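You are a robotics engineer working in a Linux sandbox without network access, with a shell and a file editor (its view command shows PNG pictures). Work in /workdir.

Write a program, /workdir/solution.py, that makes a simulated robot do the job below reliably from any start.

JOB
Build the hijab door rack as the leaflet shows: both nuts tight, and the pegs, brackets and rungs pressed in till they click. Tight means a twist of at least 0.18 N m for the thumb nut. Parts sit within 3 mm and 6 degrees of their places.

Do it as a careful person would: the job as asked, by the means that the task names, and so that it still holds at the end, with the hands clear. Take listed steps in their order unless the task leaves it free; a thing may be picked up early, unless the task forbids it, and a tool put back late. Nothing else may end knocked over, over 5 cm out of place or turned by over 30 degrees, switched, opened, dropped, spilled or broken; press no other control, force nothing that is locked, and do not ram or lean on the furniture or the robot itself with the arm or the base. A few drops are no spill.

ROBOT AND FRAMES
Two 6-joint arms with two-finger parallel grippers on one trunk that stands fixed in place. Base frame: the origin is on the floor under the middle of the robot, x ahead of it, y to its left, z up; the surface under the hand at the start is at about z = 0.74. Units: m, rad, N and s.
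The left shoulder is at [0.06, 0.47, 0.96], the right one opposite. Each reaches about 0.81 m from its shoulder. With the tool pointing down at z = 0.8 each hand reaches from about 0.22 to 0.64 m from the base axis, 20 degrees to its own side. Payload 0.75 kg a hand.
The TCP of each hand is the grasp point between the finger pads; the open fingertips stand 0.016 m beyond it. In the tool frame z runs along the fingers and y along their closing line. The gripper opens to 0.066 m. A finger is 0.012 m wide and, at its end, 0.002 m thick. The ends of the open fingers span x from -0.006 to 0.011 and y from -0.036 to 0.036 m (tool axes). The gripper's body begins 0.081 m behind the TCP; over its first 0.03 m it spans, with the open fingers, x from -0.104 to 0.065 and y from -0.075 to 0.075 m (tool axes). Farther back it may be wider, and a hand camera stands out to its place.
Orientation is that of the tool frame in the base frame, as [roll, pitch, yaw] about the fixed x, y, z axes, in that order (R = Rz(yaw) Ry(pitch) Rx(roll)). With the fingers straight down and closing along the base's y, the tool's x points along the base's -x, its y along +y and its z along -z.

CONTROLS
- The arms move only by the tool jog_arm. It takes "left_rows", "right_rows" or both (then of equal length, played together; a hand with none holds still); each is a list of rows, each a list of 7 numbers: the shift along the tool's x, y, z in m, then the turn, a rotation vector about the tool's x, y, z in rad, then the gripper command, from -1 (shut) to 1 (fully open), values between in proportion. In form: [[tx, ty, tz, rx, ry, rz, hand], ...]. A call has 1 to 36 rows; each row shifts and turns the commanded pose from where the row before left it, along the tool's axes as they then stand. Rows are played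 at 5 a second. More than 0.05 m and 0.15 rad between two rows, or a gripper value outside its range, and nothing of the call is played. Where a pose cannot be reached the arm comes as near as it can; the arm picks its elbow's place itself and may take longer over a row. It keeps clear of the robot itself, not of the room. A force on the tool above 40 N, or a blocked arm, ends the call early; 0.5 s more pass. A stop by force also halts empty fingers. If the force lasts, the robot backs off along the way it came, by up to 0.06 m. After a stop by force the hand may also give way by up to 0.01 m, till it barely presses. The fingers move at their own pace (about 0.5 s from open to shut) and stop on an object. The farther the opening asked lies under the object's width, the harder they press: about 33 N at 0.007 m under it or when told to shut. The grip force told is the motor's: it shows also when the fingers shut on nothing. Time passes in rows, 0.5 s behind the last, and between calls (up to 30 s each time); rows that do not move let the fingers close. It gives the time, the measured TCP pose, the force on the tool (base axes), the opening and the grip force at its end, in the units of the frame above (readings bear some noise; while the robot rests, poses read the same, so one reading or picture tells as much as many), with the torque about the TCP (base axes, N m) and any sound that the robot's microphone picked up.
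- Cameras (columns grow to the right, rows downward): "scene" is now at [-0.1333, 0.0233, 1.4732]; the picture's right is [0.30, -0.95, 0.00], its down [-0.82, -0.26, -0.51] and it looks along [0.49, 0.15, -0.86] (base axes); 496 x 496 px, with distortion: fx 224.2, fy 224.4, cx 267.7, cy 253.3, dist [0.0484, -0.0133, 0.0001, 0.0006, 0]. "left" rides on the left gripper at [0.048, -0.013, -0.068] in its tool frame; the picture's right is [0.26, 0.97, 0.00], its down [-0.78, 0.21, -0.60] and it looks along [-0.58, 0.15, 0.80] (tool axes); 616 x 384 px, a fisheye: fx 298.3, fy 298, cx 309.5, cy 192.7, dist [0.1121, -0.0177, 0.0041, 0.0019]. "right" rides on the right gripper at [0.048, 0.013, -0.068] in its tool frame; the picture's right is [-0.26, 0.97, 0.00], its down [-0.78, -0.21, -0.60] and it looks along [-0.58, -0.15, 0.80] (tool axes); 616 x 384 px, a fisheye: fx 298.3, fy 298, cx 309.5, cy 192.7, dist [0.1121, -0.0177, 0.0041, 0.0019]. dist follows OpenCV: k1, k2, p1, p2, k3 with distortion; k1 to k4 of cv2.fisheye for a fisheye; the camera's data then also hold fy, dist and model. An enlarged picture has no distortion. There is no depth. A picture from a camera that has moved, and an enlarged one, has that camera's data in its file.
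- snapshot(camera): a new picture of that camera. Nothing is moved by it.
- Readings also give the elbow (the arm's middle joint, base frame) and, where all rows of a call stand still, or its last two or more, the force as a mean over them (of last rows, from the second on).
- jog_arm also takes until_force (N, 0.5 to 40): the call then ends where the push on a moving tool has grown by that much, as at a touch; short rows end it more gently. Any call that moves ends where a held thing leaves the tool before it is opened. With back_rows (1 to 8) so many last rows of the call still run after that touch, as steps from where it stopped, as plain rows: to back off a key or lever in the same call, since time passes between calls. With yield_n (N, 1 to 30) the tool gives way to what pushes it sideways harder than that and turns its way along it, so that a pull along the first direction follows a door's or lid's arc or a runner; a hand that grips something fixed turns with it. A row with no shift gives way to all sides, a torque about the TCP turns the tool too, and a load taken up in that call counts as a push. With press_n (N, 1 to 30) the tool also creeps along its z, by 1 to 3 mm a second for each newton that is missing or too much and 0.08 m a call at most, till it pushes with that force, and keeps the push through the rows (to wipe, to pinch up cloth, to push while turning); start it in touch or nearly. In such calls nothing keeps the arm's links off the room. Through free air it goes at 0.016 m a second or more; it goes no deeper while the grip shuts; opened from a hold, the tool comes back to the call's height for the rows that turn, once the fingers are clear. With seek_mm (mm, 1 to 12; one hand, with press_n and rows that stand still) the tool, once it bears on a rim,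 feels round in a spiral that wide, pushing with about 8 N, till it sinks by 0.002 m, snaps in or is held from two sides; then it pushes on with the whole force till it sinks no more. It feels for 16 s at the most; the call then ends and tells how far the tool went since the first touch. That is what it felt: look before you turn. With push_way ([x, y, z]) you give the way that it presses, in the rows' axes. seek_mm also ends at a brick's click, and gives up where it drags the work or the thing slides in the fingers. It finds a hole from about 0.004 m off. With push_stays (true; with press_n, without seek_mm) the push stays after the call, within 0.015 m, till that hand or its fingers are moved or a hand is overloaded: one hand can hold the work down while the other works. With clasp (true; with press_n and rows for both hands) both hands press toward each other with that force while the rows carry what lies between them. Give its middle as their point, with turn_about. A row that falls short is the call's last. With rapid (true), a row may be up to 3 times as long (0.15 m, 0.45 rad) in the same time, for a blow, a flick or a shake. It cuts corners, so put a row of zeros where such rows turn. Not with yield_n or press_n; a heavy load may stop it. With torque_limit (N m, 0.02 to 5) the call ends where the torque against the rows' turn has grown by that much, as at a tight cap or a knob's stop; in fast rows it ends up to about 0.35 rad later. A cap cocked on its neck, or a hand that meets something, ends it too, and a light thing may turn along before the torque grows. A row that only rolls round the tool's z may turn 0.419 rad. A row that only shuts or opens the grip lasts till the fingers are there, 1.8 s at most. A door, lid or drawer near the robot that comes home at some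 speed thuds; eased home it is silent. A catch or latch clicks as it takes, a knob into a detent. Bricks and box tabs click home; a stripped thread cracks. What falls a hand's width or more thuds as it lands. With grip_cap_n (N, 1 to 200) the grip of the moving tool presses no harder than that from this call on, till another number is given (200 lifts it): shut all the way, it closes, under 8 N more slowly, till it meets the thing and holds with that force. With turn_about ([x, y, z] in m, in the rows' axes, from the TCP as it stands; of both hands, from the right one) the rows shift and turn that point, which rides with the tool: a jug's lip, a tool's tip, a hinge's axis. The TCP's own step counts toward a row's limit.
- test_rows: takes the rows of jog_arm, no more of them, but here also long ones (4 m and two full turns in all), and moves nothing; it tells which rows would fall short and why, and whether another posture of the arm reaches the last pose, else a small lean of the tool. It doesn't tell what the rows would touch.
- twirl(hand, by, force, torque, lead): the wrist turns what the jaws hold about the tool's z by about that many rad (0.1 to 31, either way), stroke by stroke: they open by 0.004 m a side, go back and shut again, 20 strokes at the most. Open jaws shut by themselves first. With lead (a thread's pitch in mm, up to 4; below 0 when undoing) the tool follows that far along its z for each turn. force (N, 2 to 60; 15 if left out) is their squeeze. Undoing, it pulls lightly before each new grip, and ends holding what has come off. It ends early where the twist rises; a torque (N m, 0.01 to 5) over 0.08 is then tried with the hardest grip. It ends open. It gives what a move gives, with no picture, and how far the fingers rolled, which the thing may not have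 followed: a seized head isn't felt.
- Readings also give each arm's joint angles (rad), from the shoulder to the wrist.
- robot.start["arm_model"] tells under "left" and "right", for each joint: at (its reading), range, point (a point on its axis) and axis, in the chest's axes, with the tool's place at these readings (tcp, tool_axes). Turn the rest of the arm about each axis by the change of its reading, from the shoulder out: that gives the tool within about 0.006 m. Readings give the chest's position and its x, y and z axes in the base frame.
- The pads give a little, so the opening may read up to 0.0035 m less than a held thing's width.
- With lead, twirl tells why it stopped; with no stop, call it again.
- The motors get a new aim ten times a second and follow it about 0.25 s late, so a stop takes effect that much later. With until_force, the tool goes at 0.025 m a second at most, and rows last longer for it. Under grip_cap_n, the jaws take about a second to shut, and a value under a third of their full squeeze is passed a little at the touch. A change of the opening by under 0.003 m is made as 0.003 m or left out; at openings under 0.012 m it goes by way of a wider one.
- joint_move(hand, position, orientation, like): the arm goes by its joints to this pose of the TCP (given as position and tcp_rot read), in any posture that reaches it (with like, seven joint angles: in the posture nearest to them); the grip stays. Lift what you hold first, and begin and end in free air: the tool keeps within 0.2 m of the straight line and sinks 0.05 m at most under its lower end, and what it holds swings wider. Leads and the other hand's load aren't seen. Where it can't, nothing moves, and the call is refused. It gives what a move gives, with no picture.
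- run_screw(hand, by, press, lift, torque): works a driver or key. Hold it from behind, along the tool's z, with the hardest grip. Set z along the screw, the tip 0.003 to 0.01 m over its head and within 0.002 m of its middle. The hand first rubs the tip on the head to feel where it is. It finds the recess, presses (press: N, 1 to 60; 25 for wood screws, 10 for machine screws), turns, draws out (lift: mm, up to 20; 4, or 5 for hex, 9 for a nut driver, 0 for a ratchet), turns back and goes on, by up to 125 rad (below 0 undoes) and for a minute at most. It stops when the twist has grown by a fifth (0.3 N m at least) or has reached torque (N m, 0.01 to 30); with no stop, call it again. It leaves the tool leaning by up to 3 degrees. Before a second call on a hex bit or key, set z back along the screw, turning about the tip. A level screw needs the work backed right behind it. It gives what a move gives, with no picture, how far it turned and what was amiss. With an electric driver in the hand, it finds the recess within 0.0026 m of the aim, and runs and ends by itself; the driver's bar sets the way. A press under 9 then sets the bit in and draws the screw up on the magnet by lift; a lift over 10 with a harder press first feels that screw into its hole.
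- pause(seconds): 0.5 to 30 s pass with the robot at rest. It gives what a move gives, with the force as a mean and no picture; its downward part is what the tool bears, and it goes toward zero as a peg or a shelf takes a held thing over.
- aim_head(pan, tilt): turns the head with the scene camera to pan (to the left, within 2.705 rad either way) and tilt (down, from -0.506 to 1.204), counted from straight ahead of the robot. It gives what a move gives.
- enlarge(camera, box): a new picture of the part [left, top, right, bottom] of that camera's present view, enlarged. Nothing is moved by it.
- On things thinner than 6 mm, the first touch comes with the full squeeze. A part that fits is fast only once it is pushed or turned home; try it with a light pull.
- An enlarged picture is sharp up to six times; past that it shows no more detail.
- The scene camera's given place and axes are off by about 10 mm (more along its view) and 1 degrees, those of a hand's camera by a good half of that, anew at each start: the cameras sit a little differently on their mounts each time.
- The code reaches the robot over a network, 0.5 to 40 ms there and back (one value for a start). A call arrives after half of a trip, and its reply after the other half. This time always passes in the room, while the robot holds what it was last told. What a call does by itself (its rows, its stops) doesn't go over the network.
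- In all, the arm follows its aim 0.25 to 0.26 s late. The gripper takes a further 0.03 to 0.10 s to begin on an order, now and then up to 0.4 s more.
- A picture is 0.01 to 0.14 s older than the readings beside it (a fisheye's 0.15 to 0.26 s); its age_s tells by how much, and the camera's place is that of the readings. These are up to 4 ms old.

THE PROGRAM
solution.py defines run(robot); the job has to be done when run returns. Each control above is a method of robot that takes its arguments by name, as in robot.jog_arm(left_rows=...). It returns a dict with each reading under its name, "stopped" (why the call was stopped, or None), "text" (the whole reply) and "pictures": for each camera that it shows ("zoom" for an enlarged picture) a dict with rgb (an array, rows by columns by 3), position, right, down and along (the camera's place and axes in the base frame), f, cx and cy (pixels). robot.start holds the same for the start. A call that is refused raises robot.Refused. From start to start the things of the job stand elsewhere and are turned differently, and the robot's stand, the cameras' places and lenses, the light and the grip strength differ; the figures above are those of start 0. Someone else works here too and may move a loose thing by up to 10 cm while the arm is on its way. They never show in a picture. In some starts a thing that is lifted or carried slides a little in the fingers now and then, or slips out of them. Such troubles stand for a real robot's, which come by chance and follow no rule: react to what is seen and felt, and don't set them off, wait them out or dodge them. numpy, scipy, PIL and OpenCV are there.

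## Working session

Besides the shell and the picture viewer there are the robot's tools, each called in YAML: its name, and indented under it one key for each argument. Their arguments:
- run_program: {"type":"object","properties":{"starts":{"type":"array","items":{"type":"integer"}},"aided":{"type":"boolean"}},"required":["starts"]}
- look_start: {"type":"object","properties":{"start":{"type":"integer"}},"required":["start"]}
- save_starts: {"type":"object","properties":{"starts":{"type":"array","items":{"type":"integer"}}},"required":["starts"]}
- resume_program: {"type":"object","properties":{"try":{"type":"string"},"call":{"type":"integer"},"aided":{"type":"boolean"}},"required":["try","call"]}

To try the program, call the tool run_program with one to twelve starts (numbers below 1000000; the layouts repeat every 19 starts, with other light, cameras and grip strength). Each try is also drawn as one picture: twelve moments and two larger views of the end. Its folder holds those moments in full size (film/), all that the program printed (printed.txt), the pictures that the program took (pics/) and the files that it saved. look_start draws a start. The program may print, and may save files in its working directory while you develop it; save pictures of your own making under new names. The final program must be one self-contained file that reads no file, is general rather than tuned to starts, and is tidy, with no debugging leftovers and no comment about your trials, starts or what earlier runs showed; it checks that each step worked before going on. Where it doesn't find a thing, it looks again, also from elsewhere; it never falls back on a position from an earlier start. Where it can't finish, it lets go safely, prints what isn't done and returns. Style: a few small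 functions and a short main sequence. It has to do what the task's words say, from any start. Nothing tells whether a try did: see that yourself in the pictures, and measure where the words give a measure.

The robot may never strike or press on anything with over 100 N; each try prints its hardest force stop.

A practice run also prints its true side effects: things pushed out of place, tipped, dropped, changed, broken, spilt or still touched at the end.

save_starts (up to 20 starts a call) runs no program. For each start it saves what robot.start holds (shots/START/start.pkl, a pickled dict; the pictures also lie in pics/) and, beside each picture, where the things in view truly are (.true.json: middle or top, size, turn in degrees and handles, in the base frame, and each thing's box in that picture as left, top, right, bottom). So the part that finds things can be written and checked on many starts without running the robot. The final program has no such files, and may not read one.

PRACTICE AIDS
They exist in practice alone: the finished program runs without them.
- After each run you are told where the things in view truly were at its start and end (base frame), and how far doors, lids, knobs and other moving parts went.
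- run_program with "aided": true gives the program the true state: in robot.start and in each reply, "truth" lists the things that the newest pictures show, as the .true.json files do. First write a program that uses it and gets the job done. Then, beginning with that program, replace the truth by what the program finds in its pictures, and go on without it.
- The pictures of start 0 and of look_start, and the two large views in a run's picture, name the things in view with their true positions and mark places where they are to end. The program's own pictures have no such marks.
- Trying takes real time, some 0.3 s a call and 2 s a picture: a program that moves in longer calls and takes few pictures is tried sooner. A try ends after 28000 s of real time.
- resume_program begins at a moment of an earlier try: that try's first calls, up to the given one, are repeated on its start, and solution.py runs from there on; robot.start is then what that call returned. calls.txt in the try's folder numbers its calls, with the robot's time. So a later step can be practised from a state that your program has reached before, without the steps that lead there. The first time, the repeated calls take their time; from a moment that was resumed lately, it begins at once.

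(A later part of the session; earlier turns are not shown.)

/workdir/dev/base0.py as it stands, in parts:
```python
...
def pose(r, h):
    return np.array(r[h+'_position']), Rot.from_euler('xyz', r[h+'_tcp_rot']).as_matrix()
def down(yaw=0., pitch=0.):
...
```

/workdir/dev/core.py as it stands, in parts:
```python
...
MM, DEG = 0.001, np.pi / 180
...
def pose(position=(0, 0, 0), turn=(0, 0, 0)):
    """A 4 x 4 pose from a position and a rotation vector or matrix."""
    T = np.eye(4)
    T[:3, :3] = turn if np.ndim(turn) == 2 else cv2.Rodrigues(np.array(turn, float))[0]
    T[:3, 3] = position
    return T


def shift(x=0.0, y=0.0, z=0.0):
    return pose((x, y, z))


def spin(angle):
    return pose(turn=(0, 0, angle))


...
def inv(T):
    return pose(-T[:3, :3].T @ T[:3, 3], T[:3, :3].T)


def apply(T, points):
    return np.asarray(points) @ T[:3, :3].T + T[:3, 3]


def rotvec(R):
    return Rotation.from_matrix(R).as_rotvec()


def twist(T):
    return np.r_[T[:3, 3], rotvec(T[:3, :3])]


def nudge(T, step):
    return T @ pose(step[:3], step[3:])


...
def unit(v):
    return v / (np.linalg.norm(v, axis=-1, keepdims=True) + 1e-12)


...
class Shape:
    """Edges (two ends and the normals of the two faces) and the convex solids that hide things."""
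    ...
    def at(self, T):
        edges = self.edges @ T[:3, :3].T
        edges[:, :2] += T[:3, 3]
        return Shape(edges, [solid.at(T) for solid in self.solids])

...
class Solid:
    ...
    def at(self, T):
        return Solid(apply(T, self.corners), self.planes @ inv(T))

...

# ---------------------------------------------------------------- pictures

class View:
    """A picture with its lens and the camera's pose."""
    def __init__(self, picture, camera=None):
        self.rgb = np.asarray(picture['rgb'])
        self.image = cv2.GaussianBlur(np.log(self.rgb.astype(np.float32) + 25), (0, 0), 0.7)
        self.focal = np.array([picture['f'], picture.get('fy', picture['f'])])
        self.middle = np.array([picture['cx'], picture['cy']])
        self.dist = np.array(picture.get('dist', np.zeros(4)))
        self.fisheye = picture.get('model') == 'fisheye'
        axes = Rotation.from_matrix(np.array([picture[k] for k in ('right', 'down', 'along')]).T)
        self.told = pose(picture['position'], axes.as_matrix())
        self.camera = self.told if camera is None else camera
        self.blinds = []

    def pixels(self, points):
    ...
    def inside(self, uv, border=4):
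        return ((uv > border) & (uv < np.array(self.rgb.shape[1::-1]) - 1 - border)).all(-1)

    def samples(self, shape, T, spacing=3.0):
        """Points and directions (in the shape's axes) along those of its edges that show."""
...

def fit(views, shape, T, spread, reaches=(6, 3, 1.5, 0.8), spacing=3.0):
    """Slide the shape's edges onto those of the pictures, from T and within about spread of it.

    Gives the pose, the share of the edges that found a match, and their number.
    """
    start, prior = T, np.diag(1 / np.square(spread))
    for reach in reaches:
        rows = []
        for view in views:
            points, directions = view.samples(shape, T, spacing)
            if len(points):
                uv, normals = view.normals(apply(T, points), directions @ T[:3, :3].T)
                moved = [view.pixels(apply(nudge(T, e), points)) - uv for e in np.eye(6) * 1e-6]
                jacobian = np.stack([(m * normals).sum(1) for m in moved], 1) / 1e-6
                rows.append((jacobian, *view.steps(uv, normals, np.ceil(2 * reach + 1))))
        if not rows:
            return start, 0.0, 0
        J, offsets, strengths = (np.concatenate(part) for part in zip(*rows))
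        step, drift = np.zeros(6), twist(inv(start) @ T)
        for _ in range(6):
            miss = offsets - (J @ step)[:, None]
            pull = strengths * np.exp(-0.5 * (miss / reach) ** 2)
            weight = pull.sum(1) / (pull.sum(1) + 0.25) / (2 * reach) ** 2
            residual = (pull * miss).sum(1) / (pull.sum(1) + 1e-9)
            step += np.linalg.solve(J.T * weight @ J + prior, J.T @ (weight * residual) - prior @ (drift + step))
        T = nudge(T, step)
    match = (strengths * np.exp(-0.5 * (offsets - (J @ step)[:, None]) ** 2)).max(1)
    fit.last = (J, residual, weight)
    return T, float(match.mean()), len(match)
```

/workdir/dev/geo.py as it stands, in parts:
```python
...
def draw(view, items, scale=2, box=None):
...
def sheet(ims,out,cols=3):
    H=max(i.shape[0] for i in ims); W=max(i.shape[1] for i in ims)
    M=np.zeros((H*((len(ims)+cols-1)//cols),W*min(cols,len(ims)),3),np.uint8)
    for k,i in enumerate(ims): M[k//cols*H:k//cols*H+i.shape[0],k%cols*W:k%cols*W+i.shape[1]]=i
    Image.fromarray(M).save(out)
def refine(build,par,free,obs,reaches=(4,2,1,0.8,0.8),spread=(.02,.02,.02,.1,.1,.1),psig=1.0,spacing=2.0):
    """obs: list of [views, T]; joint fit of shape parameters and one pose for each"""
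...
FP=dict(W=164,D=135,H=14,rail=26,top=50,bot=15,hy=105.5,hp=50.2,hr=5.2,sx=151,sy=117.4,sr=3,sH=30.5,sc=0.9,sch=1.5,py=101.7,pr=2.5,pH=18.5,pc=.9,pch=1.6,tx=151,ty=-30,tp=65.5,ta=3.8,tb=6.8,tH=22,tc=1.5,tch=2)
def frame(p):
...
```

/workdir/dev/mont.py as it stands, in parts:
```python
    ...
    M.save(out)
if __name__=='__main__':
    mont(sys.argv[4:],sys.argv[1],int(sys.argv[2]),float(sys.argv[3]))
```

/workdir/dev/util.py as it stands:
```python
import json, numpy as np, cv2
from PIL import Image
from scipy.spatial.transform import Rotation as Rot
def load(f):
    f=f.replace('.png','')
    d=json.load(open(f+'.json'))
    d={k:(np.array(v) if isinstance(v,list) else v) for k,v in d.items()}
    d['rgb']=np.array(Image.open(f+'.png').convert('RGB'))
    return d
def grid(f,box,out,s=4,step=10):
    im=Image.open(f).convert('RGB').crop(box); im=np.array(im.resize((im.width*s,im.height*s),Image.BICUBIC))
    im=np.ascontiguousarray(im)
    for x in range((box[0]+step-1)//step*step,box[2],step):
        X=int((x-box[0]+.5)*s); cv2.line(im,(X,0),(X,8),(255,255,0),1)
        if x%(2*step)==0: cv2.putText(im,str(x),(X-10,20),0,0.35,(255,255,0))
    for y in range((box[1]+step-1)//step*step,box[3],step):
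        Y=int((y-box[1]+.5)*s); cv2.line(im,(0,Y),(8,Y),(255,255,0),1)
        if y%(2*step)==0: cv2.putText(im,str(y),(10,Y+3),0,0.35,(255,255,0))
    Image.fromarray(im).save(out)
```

View /workdir/pics/m.png

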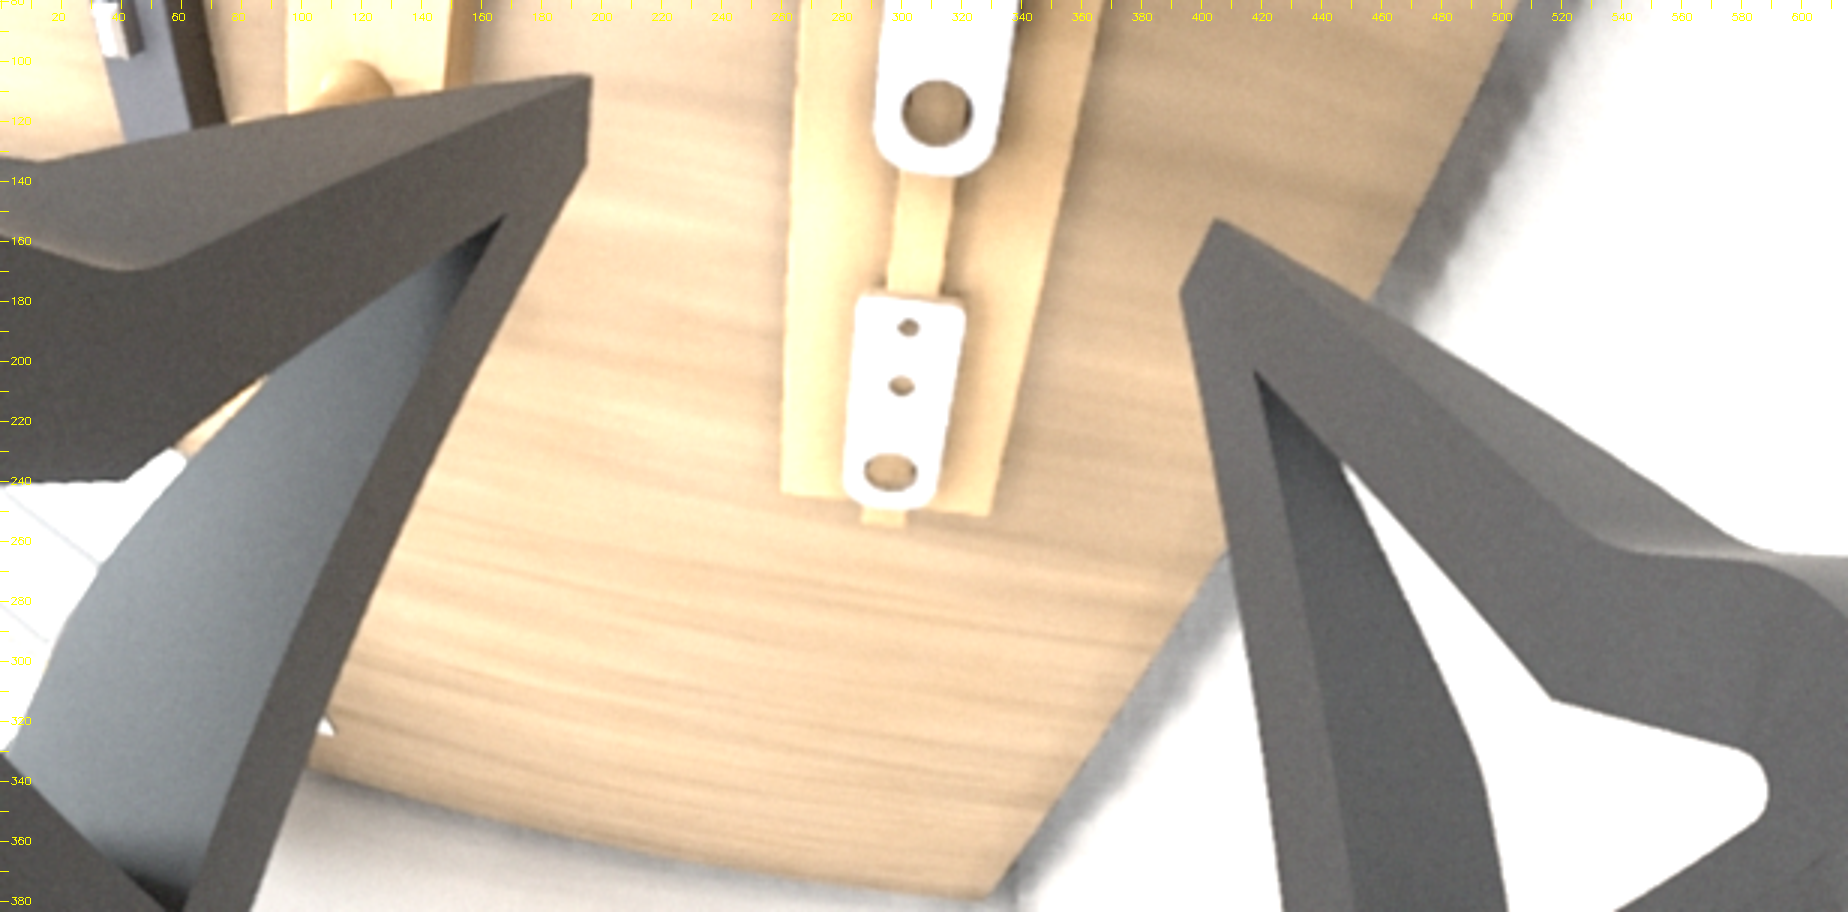

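```bash
cd /workdir; cat > dev/g2.py <<'EOF'
import sys,time,pickle; sys.path.insert(0,'dev')
from geo import *
from scipy.optimize import least_squares
def tool(s,h): return pose(s[h+'_position'],Rotation.from_euler('xyz',s[h+'_tcp_rot']).as_matrix())
Ms={h:[] for h in ('left','right')}; starts=[]
for i in range(19):
    s=pickle.load(open(f'shots/{i}/start.pkl','rb')); starts.append(s)
    for h in Ms: Ms[h].append(twist(inv(tool(s,h))@View(s['pictures'][h]).told))
NOM={h:pose(np.mean(Ms[h],0)[:3],np.mean(Ms[h],0)[3:]) for h in Ms}
if __name__=='__main__':
  for h in Ms: print(h,np.mean(Ms[h],0).round(5),np.std(Ms[h],0).round(5))
  print([ (s['pictures']['left']['f'],s['pictures']['left']['cx'],s['pictures']['right']['f'],s['pictures']['scene']['f']) for s in starts[:4]])
  v=View(load('runs/005_start0/pics/002_left'),NOM['left'])
  A=[(197,105.4),(195.3,134.7),(169,150.7),(55,167),(41.3,240)]; B=[(405,152.7),(392.7,176.3),(417.7,202.7),(524.7,254),(517,313)]
  def res(x):
    v.camera=nudge(NOM['left'],x[:6]); P=x[6:16].reshape(5,2); out=[]
    for s,U in ((-1,A),(1,B)): out.append((v.pixels(np.c_[P[:,0],np.full(5,s*.033),P[:,1]])-U).ravel()*np.repeat([1,1,1,.2,.5],2))
    return np.r_[out[0],out[1],x[:3]/.003,x[3:6]/.006]
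  r=least_squares(res,np.r_[np.zeros(6),[.006,.016,-.006,.016,0,0,.02,-.03,.01,-.03]])
  print(r.x[:6]/([MM]*3+[DEG]*3),'\n',r.x[6:].reshape(5,2)*1000,r.fun.round(1))
  res(r.x)
  for s,uv in ((-1,(82,384)),(1,(427.3,384)),(1,(451,384)),(-1,(62,384))):
    q=least_squares(lambda p:v.pixels(np.array([p[0],s*.033,p[1]]))-uv,[-.01,-.03]).x; print(uv,q*1000)
EOF
python3 dev/g2.py
```

```text
left [ 0.04753 -0.01268 -0.0672  -0.54376 -0.41849  1.26436] [0.00044 0.00034 0.00022 0.00114 0.00089 0.00102]
right [ 0.04758  0.01263 -0.06865 -0.44782 -0.58228  1.75927] [0.00044 0.00042 0.00023 0.00149 0.00092 0.00104]
[(298.3, 309.5, 298.3, 224.2), (298.3, 309.5, 298.3, 226.3), (298.3, 309.5, 298.3, 220.5), (298.3, 309.5, 298.3, 201.5)]
[ 5.10802933  1.08500865  0.80695638  0.04550244 -0.49465462  0.3770669 ] 
 [[ 11.10022247  15.35738796]
 [  1.16745012  15.74812212]
 [  7.04095181  -5.49971299]
 [ 25.20135326 -41.22123865]
 [ 18.6149949  -47.40905533]] [-0.8 -0.4 -0.4 -0.8 -0.2 -0.2  1.  -0.2  1.5 -0.4 -0.6  0.1 -0.5  0.7
 -0.2  0.1  0.8  0.6  1.3  1.1  1.7  0.4  0.3  0.1 -1.4  1.1]
(82, 384) [-10.01833489 -55.63669079]
(427.3, 384) [ -9.90811181 -47.19385747]
(451, 384) [ -2.21107075 -50.0527292 ]
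(62, 384) [ -3.11049554 -58.01423997]
```

```bash
cd /workdir; cat > dev/g3.py <<'EOF'
import sys,time,pickle; sys.path.insert(0,'dev')
from geo import *
from g2 import NOM,starts,tool
GP=dict(xn=7.0,xf=-3.0,zt=15.5,xn2=19.5,xf2=-12.5,xa=3,za=-5.5,ca=12,cb=-5,y0=0.,t1=1.7,t2=12,xo=19.5)
def finger(p,gap=66.1):
    g=type('g',(),p); E=[]
    for s in (-1,1):
        y=s*(gap/2+g.y0); P=lambda x,z,t=0:np.array([x,y+s*t,z])*MM
        for a,b in [(P(g.xn,g.zt),P(g.xf,g.zt)),(P(g.xn,g.zt),P(g.xn2,-35)),(P(g.xf,g.zt),P(g.xf2,-40)),(P(g.xa,g.za),P(g.ca,-40)),(P(g.xa,g.za),P(g.cb,-40)),(P(g.xn,g.zt,g.t1),P(g.xo,-30,g.t2))]:
            E.append([a,b,[1,0,0],[-1,0,0]])
    return Shape(np.array(E,float),[])
if __name__=='__main__':
    from scipy.optimize import least_squares
    v=View(load('runs/005_start0/pics/002_left'),nudge(NOM['left'],np.array([5.1*MM,1.08*MM,.8*MM,.045*DEG,-.49*DEG,.377*DEG])))
    par=dict(xn=11.1,xf=1.2,zt=15.6,xn2=23.6,xf2=-8,xa=7,za=-5.5,ca=16.5,cb=0,y0=0.,t1=1.7,t2=12,xo=22.4)
    obs=[[[v],np.eye(4)]]
    par=refine(finger,par,['t2','cb','xf2','ca'],obs,reaches=(12,6,3,2,1),spread=[1e-5]*6,psig=3)
    par=refine(finger,par,[k for k in par if k not in('y0','xo')],obs,reaches=(3,2,1,1),spread=[1e-3]*6)
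    S=finger(par); obs=[]; rng=np.random.default_rng(0)
    for s in starts:
        for h in ('left','right'):
            v=View(s['pictures'][h],NOM[h]); best=None
            for k in range(10):
                r=fit([v],S,shift(*(rng.normal(0,.003,3)+[-.004,0,0])),[.005]*3+[.01]*3,reaches=(12,6,3,1.5,.8))
                if best is None or r[1]>best[1]: best=r
            obs.append([[v],best[0]]); print(round(best[1],2),end=' ')
    par=refine(finger,par,[k for k in par if k not in('xo',)],obs,reaches=(2,1,1,.8,.8),spread=[3e-3]*6,psig=.3)
    X=np.array([twist(o[1]) for o in obs])/([MM]*3+[DEG]*3)
    print(X[::2].mean(0).round(2),X[::2].std(0).round(2)); print(X[1::2].mean(0).round(2),X[1::2].std(0).round(2))
    sheet([draw(obs[i][0][0],[(finger(par),obs[i][1])],1) for i in (0,7,24)],'pics/m.png')
EOF
python3 dev/g3.py
```

```text
rms 0.406 inl 0.75 t2=14.29(0.24) cb=0.09(0.14) xf2=-8.60(0.14) ca=16.65(0.08)
rms 0.317 inl 0.76 xn=11.05(0.28) xf=0.84(0.32) zt=15.71(0.59) xn2=23.43(0.23) xf2=-8.61(0.33) xa=6.86(0.26) za=-5.58(0.61) ca=16.48(0.24) cb=-0.04(0.35) t1=0.88(0.50) t2=13.86(0.78)
0.85 0.87 0.78 0.84 0.48 0.78 0.8 0.8 0.8 0.49 0.75 0.83 0.74 0.76 0.73 0.82 0.45 0.74 0.78 0.62 0.44 0.89 0.71 0.77 0.48 0.78 0.86 0.83 0.84 0.84 0.42 0.85 0.84 0.8 0.79 0.38 0.81 0.82 rms 0.429 inl 0.69 xn=10.80(0.07) xf=0.76(0.10) zt=15.63(0.19) xn2=23.35(0.05) xf2=-8.72(0.11) xa=6.70(0.07) za=-5.50(0.18) ca=16.31(0.07) cb=-0.04(0.10) y0=-0.06(0.15) t1=1.14(0.07) t2=13.35(0.17)
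[-2.48 -1.12  0.9  -1.46  0.01 -0.67] [3.46 2.2  3.2  0.48 0.5  0.41]
[-1.96  0.65 -0.68  1.59  0.19  0.73] [3.66 2.14 5.37 0.5  0.58 0.36]
```

View /workdir/pics/m.png

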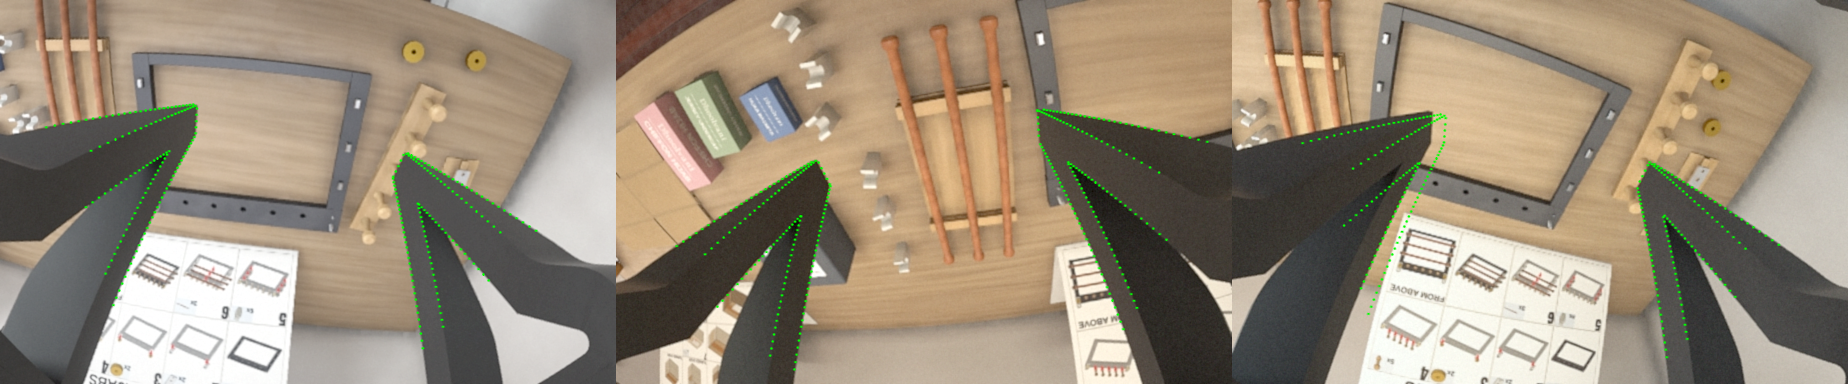

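```bash
cd /workdir; python3 - <<'EOF'
s=open('dev/core.py').read()
s=s.replace('''def fit(views''','''    def field(self, slack):
        """For 12 directions, how strong an edge across that direction is within slack pixels."""
        if slack not in self.fields:
            gx, gy = (cv2.Sobel(self.image, -1, *d, scale=1 / 8) for d in ((1, 0), (0, 1)))
            xx, xy, yy = (cv2.GaussianBlur((a * b).sum(2), (0, 0), 1.0) for a, b in ((gx, gx), (gx, gy), (gy, gy)))
            power = np.hypot(xx - yy, 2 * xy)
            way, strength = np.arctan2(2 * xy, xx - yy), power / (power + 0.04 ** 2)
            disc = cv2.getStructuringElement(cv2.MORPH_ELLIPSE, (2 * slack - 1,) * 2)
            maps = [strength * np.exp(4 * (np.cos(way - k * np.pi / 6) - 1)).astype(np.float32) for k in range(12)]
            self.fields[slack] = np.array([cv2.GaussianBlur(cv2.dilate(m, disc), (0, 0), slack / 2) for m in maps])
        return self.fields[slack]

    def rate(self, shape, T, moves, slack, count=120):
        """How well the shape's edges lie on the picture's after each of these small moves from T."""
        points, directions = self.samples(shape, T, 2.0)
        if len(points) < 8:
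            return np.zeros(len(moves))
        pick = np.linspace(0, len(points) - 1, min(count, len(points))).astype(int)
        _, normals = self.normals(apply(T, points[pick]), directions[pick] @ T[:3, :3].T)
        way = np.round(np.arctan2(normals[:, 1], normals[:, 0]) * 12 / np.pi).astype(int) % 12
        poses = T @ moves
        uv = self.pixels(points[pick] @ poses[:, :3, :3].transpose(0, 2, 1) + poses[:, None, :3, 3])
        seen = self.inside(uv, 1)
        u, v = (np.round(uv) * seen[..., None]).astype(int).transpose(2, 0, 1)
        return np.where(seen, self.field(slack)[way, v, u], 0.2).mean(1)


def scatter(spread, count):
    """Small moves, spread at random as widely as given; the first is no move."""
    steps = np.random.default_rng(0).normal(size=(count, 6)) * spread
    steps[0] = 0
    moves = np.tile(np.eye(4), (count, 1, 1))
    moves[:, :3, :3], moves[:, :3, 3] = Rotation.from_rotvec(steps[:, 3:]).as_matrix(), steps[:, :3]
    return moves


def fit(views''',1).replace("self.blinds = []","self.blinds, self.fields = [], {}").replace("\n\n\n    def field","\n\n    def field")
s+='''

def locate(view, shape, T, spread, count=3000, slack=5, tries=6):
    """Fit the shape from the most promising of many guesses round T; the best fit wins."""
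    moves = scatter(spread, count)
    order = np.argsort(-view.rate(shape, T, moves, slack))[:tries]
    fits = [fit([view], shape, T @ moves[i], spread, (slack, slack / 2, 1.5, 0.8)) for i in order]
    return max(fits, key=lambda found: found[1])
'''
open('dev/core.py','w').write(s)
EOF
cat > dev/g3.py <<'EOF'
import sys,time,pickle; sys.path.insert(0,'dev')
from geo import *
from g2 import NOM,starts,tool
def finger(p,gap=66.1):
    g=type('g',(),p); E=[]
    for s in (-1,1):
        y=s*(gap/2+g.y0); P=lambda x,z,t=0:np.array([x,y+s*(t+g.k*(16-z)/50+g.kx*x/20),z])*MM
        for a,b in [(P(g.xn,g.zt),P(g.xf,g.zt)),(P(g.xn,g.zt),P(g.xn2,-35)),(P(g.xf,g.zt),P(g.xf2,-40)),(P(g.xa,g.za),P(g.ca,-40)),(P(g.xa,g.za),P(g.cb,-40)),(P(g.xn,g.zt,g.t1),P(g.xn+(g.xn2-g.xn)*.9,g.zt+(-35-g.zt)*.9,g.t2))]:
            E.append([a,b,[1,0,0],[-1,0,0]])
    return Shape(np.array(E,float),[])
if __name__=='__main__':
    par=dict(xn=10.8,xf=.76,zt=15.6,xn2=23.35,xf2=-8.7,xa=6.7,za=-5.5,ca=16.3,cb=0,y0=0.,t1=1.14,t2=13.35,k=0,kx=0)
    for it in range(2):
      S=finger(par); obs=[]; t=time.time()
      for s in starts:
        for h in ('left','right'):
            v=View(s['pictures'][h],NOM[h])
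            best=locate(v,S,np.eye(4),[.004]*3+[.012]*3,slack=8,count=4000)
            obs.append([[v],best[0]]); print(round(best[1],2),end=' ')
      print(time.time()-t)
      for _ in range(3):
        par=refine(finger,par,list(par),obs,reaches=(1.5,1,.8,.8),spread=[3e-3]*6,psig=1)
        X=np.array([twist(o[1]) for o in obs])/([MM]*3+[DEG]*3)
        m=X.mean(0)
        # move the model so that the mean mount error is nil
        for k in ('xn','xf','xn2','xf2','xa','ca','cb'): par[k]+=m[0]
        for o in obs: o[1]=o[1]@shift(-m[0]*MM)
      print(X[::2].mean(0).round(2),X[::2].std(0).round(2)); print(X[1::2].mean(0).round(2),X[1::2].std(0).round(2))
    pickle.dump(par,open('dev/g3.pkl','wb'))
EOF
python3 dev/g3.py
```

```text
0.82 0.84 0.78 0.82 0.83 0.75 0.79 0.77 0.79 0.86 0.74 0.82 0.74 0.76 0.73 0.81 0.75 0.74 0.78 0.86 0.78 0.86 0.72 0.76 0.75 0.79 0.82 0.81 0.82 0.82 0.71 0.81 0.82 0.8 0.77 0.77 0.82 0.83 5.982184648513794
rms 0.348 inl 0.73 xn=11.85(0.32) xf=1.71(0.36) zt=14.19(0.61) xn2=23.41(0.31) xf2=-10.75(0.43) xa=7.08(0.33) za=-5.66(0.49) ca=16.04(0.32) cb=-1.48(0.38) y0=-0.44(0.27) t1=1.02(0.07) t2=14.39(0.18) k=1.31(0.08) kx=-0.40(0.03)
rms 0.335 inl 0.74 xn=10.05(0.32) xf=0.07(0.35) zt=13.54(0.60) xn2=20.98(0.31) xf2=-13.77(0.43) xa=4.94(0.33) za=-5.57(0.49) ca=13.43(0.32) cb=-4.50(0.39) y0=-0.83(0.28) t1=1.05(0.07) t2=14.81(0.19) k=2.13(0.08) kx=-0.26(0.03)
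rms 0.324 inl 0.74 xn=10.24(0.31) xf=0.40(0.35) zt=13.03(0.59) xn2=20.68(0.31) xf2=-14.50(0.43) xa=4.90(0.33) za=-5.53(0.49) ca=13.00(0.32) cb=-5.23(0.39) y0=-1.12(0.28) t1=1.09(0.07) t2=15.15(0.19) k=2.80(0.08) kx=-0.14(0.03)
[-0.39 -1.24  0.85 -0.58 -0.01 -0.19] [3.24 2.32 4.1  0.4  0.37 0.29]
[ 0.13  0.86 -0.24  0.77  0.21  0.45] [3.97 2.28 4.9  0.44 0.35 0.33]
0.85 0.88 0.8 0.88 0.88 0.86 0.82 0.84 0.83 0.88 0.78 0.85 0.79 0.8 0.75 0.87 0.77 0.77 0.82 0.9 0.79 0.91 0.74 0.8 0.8 0.83 0.89 0.86 0.88 0.88 0.76 0.86 0.87 0.82 0.82 0.81 0.86 0.87 5.78122615814209
rms 0.317 inl 0.74 xn=10.47(0.31) xf=0.77(0.35) zt=12.53(0.59) xn2=20.42(0.31) xf2=-15.18(0.44) xa=4.90(0.33) za=-5.50(0.49) ca=12.61(0.32) cb=-5.91(0.39) y0=-1.43(0.29) t1=1.12(0.07) t2=15.47(0.19) k=3.47(0.08) kx=-0.02(0.03)
rms 0.313 inl 0.74 xn=10.56(0.31) xf=0.94(0.34) zt=12.24(0.58) xn2=20.22(0.31) xf2=-15.62(0.44) xa=4.86(0.32) za=-5.48(0.48) ca=12.32(0.32) cb=-6.36(0.39) y0=-1.62(0.29) t1=1.13(0.07) t2=15.67(0.20) k=3.88(0.08) kx=0.06(0.03)
rms 0.31 inl 0.74 xn=10.65(0.31) xf=1.10(0.34) zt=12.00(0.58) xn2=20.08(0.31) xf2=-15.95(0.44) xa=4.85(0.32) za=-5.48(0.48) ca=12.11(0.32) cb=-6.70(0.40) y0=-1.78(0.29) t1=1.16(0.07) t2=15.83(0.20) k=4.22(0.08) kx=0.12(0.03)
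[-0.32 -1.22  0.75 -0.1  -0.01  0.01] [3.22 2.32 4.12 0.37 0.31 0.29]
[ 0.19  0.84 -0.32  0.29  0.19  0.25] [3.95 2.28 4.92 0.43 0.25 0.33]
```

```bash
cd /workdir; cat > dev/logw.py <<'EOF'


class Logged:
    def __init__(self, robot):
        self.robot, self.start, self.Refused, self.log = robot, robot.start, robot.Refused, []
        self.note('start', {}, robot.start)

    def note(self, name, args, reply):
        self.log.append((name, args, dict(reply)))

    def mark(self, **what):
        self.log.append(('mark', what, {}))

    def save(self):
        import pickle
        pickle.dump(self.log, open('log.pkl', 'wb'))

    def __getattr__(self, name):
        def call(**args):
            reply = getattr(self.robot, name)(**args)
            self.note(name, args, reply)
            return reply
        return call
EOF
cat dev/core.py dev/logw.py - > solution.py <<'EOF'
def reading(r,h): return pose(r[h+'_position'],Rotation.from_euler('xyz',r[h+'_tcp_rot']).as_matrix())
DOWN=pose(turn=np.diag([-1.,1,-1]))
def rows_to(A,B,g,step=0.04,ang=0.14):
    rv=rotvec(A[:3,:3].T@B[:3,:3]); d=B[:3,3]-A[:3,3]
    n=max(1,int(np.ceil(max(np.linalg.norm(d)/step,np.linalg.norm(rv)/ang))))
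    return [[*map(float,(A@pose(turn=rv*i/n))[:3,:3].T@d/n),*map(float,rv/n),g] for i in range(n)]
def run(robot):
    robot=Logged(robot); r=robot.start
    cmd={}
    def go(h,T,g=1):
        rows=rows_to(cmd[h],T,g)+[[0,0,0,0,0,0,g]]*2
        while rows:
            r=robot.jog_arm(**{h+'_rows':rows[:36]}); rows=rows[36:]
        cmd[h]=T; robot.mark(cmd=T,hand=h)
        return r
    for h,p in (('left',[.35,.4,1.0]),('right',[.3,-.3,1.0])):
        robot.joint_move(hand=h,position=p,orientation=[np.pi,0,np.pi]); cmd[h]=shift(*p)@DOWN
    robot.aim_head(pan=.25,tilt=.8); robot.snapshot(camera='scene'); robot.enlarge(camera='scene',box=[220,190,330,300])
    for h,p in (('left',[.42,.2,.85]),('right',[.35,-.3,.85])):
        for g in (1,.5,.1,-.25):
            go(h,shift(*p)@DOWN,g); robot.snapshot(camera=h)
    go('right',shift(.3,-.3,1.0)@DOWN)
    rng=np.random.default_rng(1); n=0
    while n<36:
        p=np.array([rng.uniform(.3,.58),rng.uniform(.05,.42),rng.uniform(.87,1.0)])
        T=shift(*p)@pose(turn=(*rng.uniform(-.4,.4,2)*(n%3>0),0))@spin(rng.uniform(-1.5,1.5)*(n%2))@DOWN
        w=apply(T,[0,0,-.2]); look=apply(T,[.048,0,-.068]); d=T[:3,:3]@[-.3,.1,.95]; hit=look+d*(.75-look[2])/d[2]
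        if not .3<np.linalg.norm(w-[.06,.47,.96])<.585 or abs(hit[0]-.49)>.13 or abs(hit[1]-.216)>.16: continue
        go('left',T); robot.snapshot(camera='left'); n+=1
        if n%6==0:
            for d in ((.012,.012,.012),(-.012,-.012,-.012)):
                go('left',shift(*d)@T@pose(turn=np.array(d)*3)); go('left',T); robot.snapshot(camera='left')
    robot.save()
EOF
```

```text
(no output)
```

run_program:
  starts: [0,10]

```text
start 0: the program ran to its end; ended at 140 s after 130 calls; force stops 0; side effects: none; picture: runs/008_start0/film.png
truly, at the start (base frame, m): rack frame middle [0.501, 0.216, 0.755], turned -87.0 degrees; hanging plate middle [0.499, 0.559, 0.755], turned -85.0 degrees; hanging plate middle [0.596, 0.568, 0.755], turned -85.0 degrees; rung bracket middle [0.448, -0.211, 0.761], turned -89.0 degrees; rung bracket middle [0.359, -0.174, 0.761], turned -100.0 degrees; rung bracket middle [0.494, -0.184, 0.761], turned -83.0 degrees; rung bracket middle [0.483, -0.146, 0.761], turned -86.0 degrees; rung bracket middle [0.612, -0.178, 0.761], turned -90.0 degrees; rung bracket middle [0.554, -0.183, 0.761], turned -98.0 degrees; rung middle [0.455, -0.009, 0.759], turned 1.0 degrees; rung middle [0.456, -0.057, 0.759], turned 1.0 degrees; rung middle [0.456, -0.105, 0.759], turned 1.0 degrees; scarf peg middle [0.379, 0.457, 0.773], turned 82.0 degrees; scarf peg middle [0.432, 0.45, 0.773], turned 82.0 degrees; scarf peg middle [0.486, 0.442, 0.773], turned 82.0 degrees; scarf peg middle [0.539, 0.435, 0.773], turned 82.0 degrees
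truly, at the end (base frame, m): rack frame middle [0.501, 0.216, 0.755], turned -87.0 degrees; hanging plate middle [0.499, 0.559, 0.755], turned -85.0 degrees; hanging plate middle [0.596, 0.568, 0.755], turned -85.0 degrees; rung bracket middle [0.448, -0.211, 0.761], turned -89.0 degrees; rung bracket middle [0.359, -0.174, 0.761], turned -100.0 degrees; rung bracket middle [0.494, -0.184, 0.761], turned -83.0 degrees; rung bracket middle [0.483, -0.146, 0.761], turned -86.0 degrees; rung bracket middle [0.612, -0.178, 0.761], turned -90.0 degrees; rung bracket middle [0.554, -0.183, 0.761], turned -98.0 degrees; rung middle [0.455, -0.009, 0.759], turned 1.0 degrees; rung middle [0.456, -0.057, 0.759], turned 1.0 degrees; rung middle [0.456, -0.105, 0.759], turned 1.0 degrees; scarf peg middle [0.379, 0.457, 0.773], turned 82.0 degrees; scarf peg middle [0.432, 0.45, 0.773], turned 82.0 degrees; scarf peg middle [0.486, 0.442, 0.773], turned 82.0 degrees; scarf peg middle [0.539, 0.435, 0.773], turned 82.0 degrees

start 10: the program ran to its end; ended at 139 s after 130 calls; force stops 0; side effects: none; picture: runs/008_start10/film.png
truly, at the start (base frame, m): rack frame middle [0.49, 0.227, 0.755], turned -92.0 degrees; hanging plate middle [0.524, 0.551, 0.755], turned -97.0 degrees; hanging plate middle [0.622, 0.54, 0.755], turned -97.0 degrees; rung bracket middle [0.358, -0.183, 0.761], turned -90.0 degrees; rung bracket middle [0.43, -0.183, 0.761], turned -96.0 degrees; rung bracket middle [0.445, -0.143, 0.761], turned -86.0 degrees; rung bracket middle [0.52, -0.191, 0.761], turned -93.0 degrees; rung bracket middle [0.665, -0.127, 0.761], turned -76.0 degrees; rung bracket middle [0.64, -0.172, 0.761], turned -89.0 degrees;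 rung middle [0.447, -0.008, 0.759], turned 0.0 degrees; rung middle [0.447, -0.056, 0.759], turned 0.0 degrees; rung middle [0.447, -0.104, 0.759], turned 0.0 degrees; scarf peg middle [0.293, 0.461, 0.773], turned 83.0 degrees; scarf peg middle [0.347, 0.455, 0.773], turned 83.0 degrees; scarf peg middle [0.4, 0.448, 0.773], turned 83.0 degrees; scarf peg middle [0.454, 0.442, 0.773], turned 83.0 degrees
truly, at the end (base frame, m): rack frame middle [0.49, 0.227, 0.755], turned -92.0 degrees; hanging plate middle [0.524, 0.551, 0.755], turned -97.0 degrees; hanging plate middle [0.622, 0.54, 0.755], turned -97.0 degrees; rung bracket middle [0.358, -0.183, 0.761], turned -90.0 degrees; rung bracket middle [0.43, -0.183, 0.761], turned -96.0 degrees; rung bracket middle [0.445, -0.143, 0.761], turned -86.0 degrees; rung bracket middle [0.52, -0.191, 0.761], turned -93.0 degrees; rung bracket middle [0.665, -0.127, 0.761], turned -76.0 degrees; rung bracket middle [0.64, -0.172, 0.761], turned -89.0 degrees; rung middle [0.447, -0.008, 0.759], turned 0.0 degrees; rung middle [0.447, -0.056, 0.759], turned 0.0 degrees; rung middle [0.447, -0.104, 0.759], turned 0.0 degrees; scarf peg middle [0.293, 0.461, 0.773], turned 83.0 degrees; scarf peg middle [0.347, 0.455, 0.773], turned 83.0 degrees; scarf peg middle [0.4, 0.448, 0.773], turned 83.0 degrees; scarf peg middle [0.454, 0.442, 0.773], turned 83.0 degrees
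```

```bash
cd /workdir; ls runs runs/008*; df -h . | tail -1
```

```text
runs:
002_start1
003_start0
004_start0
005_start0
006_start0
007_start0
008_start0
008_start10

runs/008_start0:
calls.txt
film
film.png
log.pkl
pics
printed.txt
solution.py

runs/008_start10:
calls.txt
film
film.png
log.pkl
pics
printed.txt
solution.py
/dev/vda        252G  1.6G   80G   2% /
```

```bash
cd /workdir; cat > dev/g4.py <<'EOF'
import sys,time,pickle; sys.path.insert(0,'dev')
from geo import *
from g2 import NOM,starts,tool
from g3 import finger
par=pickle.load(open('dev/g3.pkl','rb'))
sets=[]
for run in ('008_start0','008_start10'):
    log=pickle.load(open(f'runs/{run}/log.pkl','rb')); last=None; G={'left':[],'right':[]}
    for name,a,r in log:
        if 'left_finger_gap' in r and name!='snapshot': last=r
        if name=='snapshot' and a['camera'] in G and len(G[a['camera']])<4:
            h=a['camera']; G[h].append((View(r['pictures'][h],NOM[h]),last[h+'_finger_gap']*1000))
    print([g for v,g in G['left']], list(r.keys()) if name=='snapshot' else '')
    sets+=list(G.values())
for s in starts:
    for h in ('left','right'): sets.append([(View(s['pictures'][h],NOM[h]),s[h+'_finger_gap']*1000)])
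Ts=[locate(s[0][0],finger(par),np.eye(4),[.004]*3+[.01]*3,slack=8)[0] for s in sets]
free=list(par); n=len(free)
for reach in (3,2,1.5,1,1,.8,.8,.8,.8,.8,.8,.8):
    blocks=[]
    for oi,(s,T) in enumerate(zip(sets,Ts)):
        for view,gap in s:
            shape=finger(par,gap); p,d=view.samples(shape,T,2.0); idx,part=view.last
            eye=apply(inv(T),view.camera[:3,3])
            ok=(p[:,1]*np.sign(eye[1])<0)|(gap/2*MM>abs(eye[1])+.006)
            p,d,idx,part=p[ok],d[ok],idx[ok],part[ok]
            uv,nr=view.normals(apply(T,p),d@T[:3,:3].T); J=np.zeros((len(p),n+6*len(sets)))
            for j,k in enumerate(free):
                e=finger({**par,k:par[k]+.01},gap).edges; q=e[idx,1]+(e[idx,0]-e[idx,1])*part
                J[:,j]=((view.pixels(apply(T,q))-uv)*nr).sum(1)/.01
            for j,e in enumerate(np.eye(6)*1e-6): J[:,n+6*oi+j]=((view.pixels(apply(nudge(T,e),p))-uv)*nr).sum(1)/1e-6
            blocks.append((J,*view.steps(uv,nr,np.ceil(2*reach+1))))
    J,off,st=(np.concatenate(x) for x in zip(*blocks))
    prior=np.diag(np.r_[np.full(n,1/3**2),np.tile(1/np.square([.0035,.0023,.0045,.006,.006,.006]),len(sets))]); step=np.zeros(J.shape[1])
    drift=np.r_[np.zeros(n),np.concatenate([twist(T) for T in Ts])]
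    for _ in range(6):
        miss=off-(J@step)[:,None]; pull=st*np.exp(-.5*(miss/reach)**2)
        w=pull.sum(1)/(pull.sum(1)+.25)/(2*reach)**2; res=(pull*miss).sum(1)/(pull.sum(1)+1e-9)
        step+=np.linalg.solve(J.T*w@J+prior,J.T@(w*res)-prior@(step+drift))
    for j,k in enumerate(free): par[k]+=step[j]
    Ts=[nudge(T,step[n+6*i:n+6*i+6]) for i,T in enumerate(Ts)]
print(np.sqrt((w*res**2).sum()/w.sum()),{k:round(float(v),2) for k,v in par.items()})
X=np.array([twist(T) for T in Ts])/([MM]*3+[DEG]*3)
print(X[4::2].mean(0).round(2),X[4::2].std(0).round(2)); print(X[5::2].mean(0).round(2),X[5::2].std(0).round(2))
print(X[[0,4,1,5,2,24,3,25]].round(2))
pickle.dump((par,Ts),open('dev/g4.pkl','wb'))
sheet([draw(sets[2][i][0],[(finger(par,sets[2][i][1]),Ts[2])],1) for i in (0,2,3)],'pics/m.png')
EOF
python3 dev/g4.py
```

```text
[66.10000000000001, 50.0, 36.0, 24.8] ['stopped', 'text', 'taken', 'pictures']
[65.9, 50.0, 36.0, 24.8] ['stopped', 'text', 'taken', 'pictures']
0.31607557385496404 {'xn': 9.0, 'xf': -0.87, 'zt': 15.7, 'xn2': 18.61, 'xf2': -20.71, 'xa': 2.63, 'za': -2.12, 'ca': 9.99, 'cb': -10.96, 'y0': 0.05, 't1': 1.33, 't2': 17.72, 'k': 5.06, 'kx': 0.26}
[-0.39 -0.58  0.73  0.16 -0.1   0.1 ] [3.36 2.43 4.33 0.34 0.27 0.28]
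[ 0.13  0.21 -0.34  0.    0.09  0.13] [4.14 2.39 5.16 0.4  0.2  0.32]
[[ 2.14 -4.07  0.27  0.7  -0.44 -0.34]
 [ 2.12 -4.07  0.4   0.65 -0.4  -0.36]
 [ 3.7   1.72 -3.61  0.35  0.21  0.46]
 [ 3.68  1.71 -3.43  0.36  0.21  0.44]
 [-0.72 -6.35  0.02  0.41 -0.25  0.12]
 [-0.72 -6.36  0.15  0.39 -0.34  0.1 ]
 [-0.11  2.05 -3.85 -0.04  0.37 -0.27]
 [-0.07  2.07 -3.81 -0.02  0.36 -0.26]]
```

View /workdir/pics/m.png

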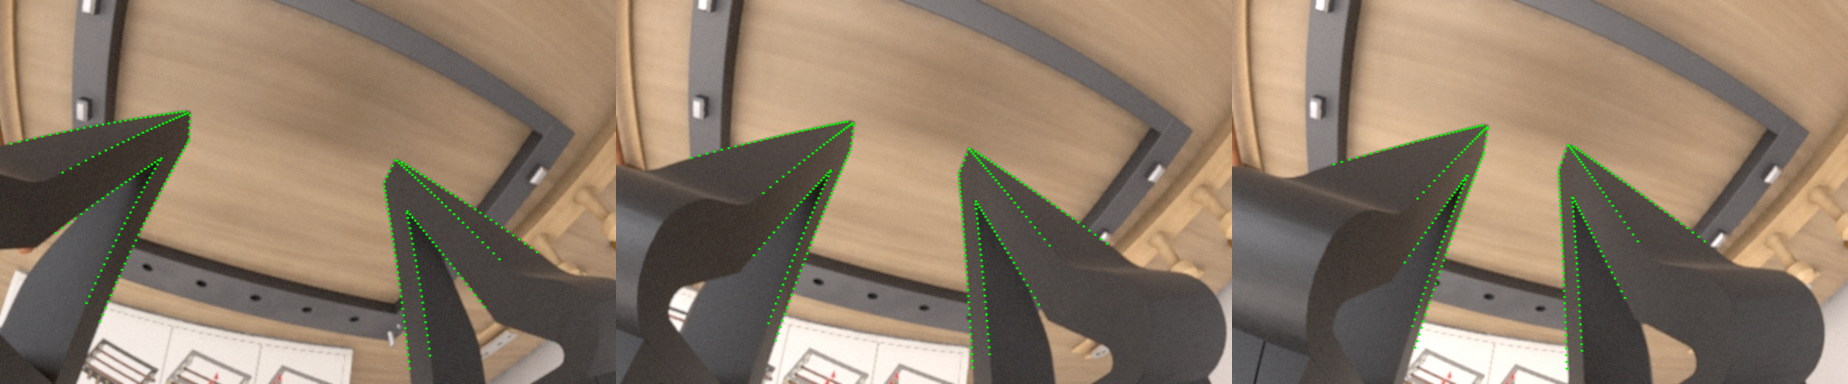

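```bash
cd /workdir; cat >> dev/geo.py <<'EOF'
def fingers(gap):
    """edges and solids of both fingers, tool axes"""
    edges,solids=[],[]
    for s in (-1,1):
        def P(x,z,t=0): return np.array([x*MM,s*(gap/2+(0.05+t+(16-z)*0.1012+x*0.013)*MM),z*MM])
        for a,b in [((9,15.7),(-.87,15.7)),((9,15.7),(18.61,-35)),((-.87,15.7),(-20.71,-40)),((2.63,-2.12),(9.99,-40)),((2.63,-2.12),(-10.96,-40)),((9,15.7,1.33),(17.65,-29.93,17.72))]:
            edges.append([P(*a),P(*b),[1,0,0],[-1,0,0]])
        tip=[P(x,15.7,t) for x in (9,-.87) for t in (0,1.4)]
        knee=[P(x,-32,t) for x in (18.1,-17.9) for t in (0,19)]
        root=[P(x,z,t) for x,z in ((29,-42),(31,-80),(-26,-55),(-26,-80)) for t in (0,30)]
        solids+=[Solid(tip+knee),Solid(knee+root)]
    return Shape(np.array(edges,float),solids)
class Chain:
    def __init__(self,start,h):
        m=start['arm_model'][h]; use=[0,1,3,4,5,6]
        self.at=np.array(m['at'])[use]; self.points=np.array(m['point'])[use]+start['chest position']; self.axes=unit(np.array(m['axis'])[use])
        self.tool=pose(np.array(m['tcp'])+start['chest position'],Rotation.from_matrix(np.array(m['tool_axes']).T).as_matrix())
    def fk(self,q,full=False):
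        T=np.eye(4); P=[];A=[]
        for p,a,d in zip(self.points,self.axes,q-self.at):
            P.append(apply(T,p)); A.append(T[:3,:3]@a)
            T=T@pose(p,a*d)@pose(-p)
        return (T@self.tool,np.array(P),np.array(A)) if full else T@self.tool
    def jac(self,q):
        T,P,A=self.fk(q,True); return T,np.r_[np.cross(A,T[:3,3]-P).T,A.T]
    def ik(self,G,q):
        q=q.copy()
        for _ in range(20):
            T,J=self.jac(q); q+=np.linalg.solve(J.T@J+1e-8*np.eye(6),J.T@np.r_[G[:3,3]-T[:3,3],rotvec(G[:3,:3]@T[:3,:3].T)])
        return q
def reading(r,h): return pose(r[h+'_position'],Rotation.from_euler('xyz',r[h+'_tcp_rot']).as_matrix())
def joints(r,h): return np.array(r[h+'_joint angles'])[[0,1,3,4,5,6]]
EOF
sed -i 's/^FP=dict.*/FP=dict(W=164,D=135,H=14,rail=26,top=50,bot=15,hy=105.5,hp=50.2,hr=5.2,sx=151,sy=117.4,sr=3,sH=30,sc=0.9,sch=1.5,py=101.2,pr=2.5,pH=18.7,pc=.9,pch=1.6,tx=151,ty=-29.5,tp=65.3,ta=3.9,tb=6.9,tH=21.6,tc=1.55,tch=2)/' dev/geo.py
cat > dev/g5.py <<'EOF'
import sys,time,pickle; sys.path.insert(0,'dev')
from geo import *
from g2 import NOM
_,Ts=pickle.load(open('dev/g4.pkl','rb'))
S=frame(FP); out={}; allobs=[]
for run,F,Tm in (('008_start0',pose((.501,.216,.74),(0,0,-87*DEG)),Ts[0]),('008_start10',pose((.49,.227,.74),(0,0,-92*DEG)),Ts[2])):
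    log=pickle.load(open(f'runs/{run}/log.pkl','rb')); mount=inv(Tm)@NOM['left']; D=[]; t=time.time()
    for name,a,r in log:
        if 'left_finger_gap' in r: last=r
        if name=='mark' and a['hand']=='left': cmd=a['cmd']
        if name=='snapshot' and a['camera']=='left':
            v=View(r['pictures']['left'],mount); v.blinds=[(s,1*MM) for s in fingers(last['left_finger_gap']).solids]
            Tr=reading(last,'left'); 
            # frame in the tool's axes; guesses turn about the wrist
            pivot=shift(0,0,-.1); S2=S.at(inv(pivot)@inv(Tr)@F)
            T,m,n=locate(v,S2,pivot,[.006]*3+[.05]*3,count=6000,slack=7)
            T=T@inv(pivot)@inv(Tr)@F
            D.append(dict(read=Tr,q=joints(last,'left'),cmd=cmd,told=v.told,force=last['left_mean force'],torque=last['left_ft_torque'],m=m,n=n)); allobs.append([[v],T])
    print(time.time()-t,[round(d['m'],2) for d in D]); out[run]=(D,F,log[0][2]['arm_model'],log[0][2]['chest position'],mount)
good=[o for o,d in zip(allobs,out['008_start0'][0]+out['008_start10'][0]) if d['m']>.75]
par=refine(frame,FP,[k for k in FP if k not in ('W','sr','sc','sch','pr','pc','pch')],good[::2],reaches=(1.5,1,.8,.8))
S=frame(par)
for o,d in zip(allobs,out['008_start0'][0]+out['008_start10'][0]):
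    d['T'],d['m'],d['n']=fit(o[0],S,o[1],[.02]*6,(1.5,.8,.8),2); d['info']=fit.last[0].T*fit.last[2]@fit.last[0]
pickle.dump((out,par),open('dev/g5.pkl','wb'))
sheet([draw(allobs[i][0][0],[(S,allobs[i][1])],1) for i in (3,20,77)],'pics/m.png')
EOF
python3 dev/g5.py
```

```text
12.38494873046875 [0.84, 0.85, 0.85, 0.84, 0.83, 0.84, 0.89, 0.78, 0.83, 0.82, 0.82, 0.82, 0.79, 0.83, 0.79, 0.81, 0.87, 0.82, 0.82, 0.82, 0.83, 0.88, 0.77, 0.81, 0.86, 0.85, 0.85, 0.85, 0.81, 0.84, 0.8, 0.79, 0.88, 0.87, 0.87, 0.87, 0.85, 0.78, 0.78, 0.85, 0.86, 0.89, 0.88, 0.89, 0.86, 0.86, 0.87, 0.86, 0.84, 0.82, 0.83, 0.83]
12.824029207229614 [0.77, 0.77, 0.78, 0.78, 0.76, 0.7, 0.81, 0.7, 0.75, 0.71, 0.72, 0.71, 0.7, 0.77, 0.73, 0.75, 0.82, 0.74, 0.75, 0.75, 0.73, 0.79, 0.69, 0.73, 0.78, 0.78, 0.78, 0.77, 0.77, 0.77, 0.76, 0.68, 0.8, 0.8, 0.81, 0.81, 0.78, 0.69, 0.73, 0.75, 0.77, 0.8, 0.78, 0.8, 0.79, 0.78, 0.81, 0.77, 0.76, 0.75, 0.75, 0.75]
rms 0.325 inl 0.77 D=135.65(0.06) H=12.40(0.04) rail=26.10(0.03) top=50.27(0.06) bot=14.93(0.03) hy=105.97(0.09) hp=50.37(0.06) hr=4.16(0.06) sx=151.05(0.11) sy=119.24(0.18) sH=27.46(0.27) py=102.55(0.21) pH=15.05(0.30) tx=151.09(0.06) ty=-30.10(0.07) tp=65.49(0.06) ta=3.55(0.06) tb=6.41(0.05) tH=18.86(0.10) tc=-0.32(0.06) tch=-0.19(0.38)
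```

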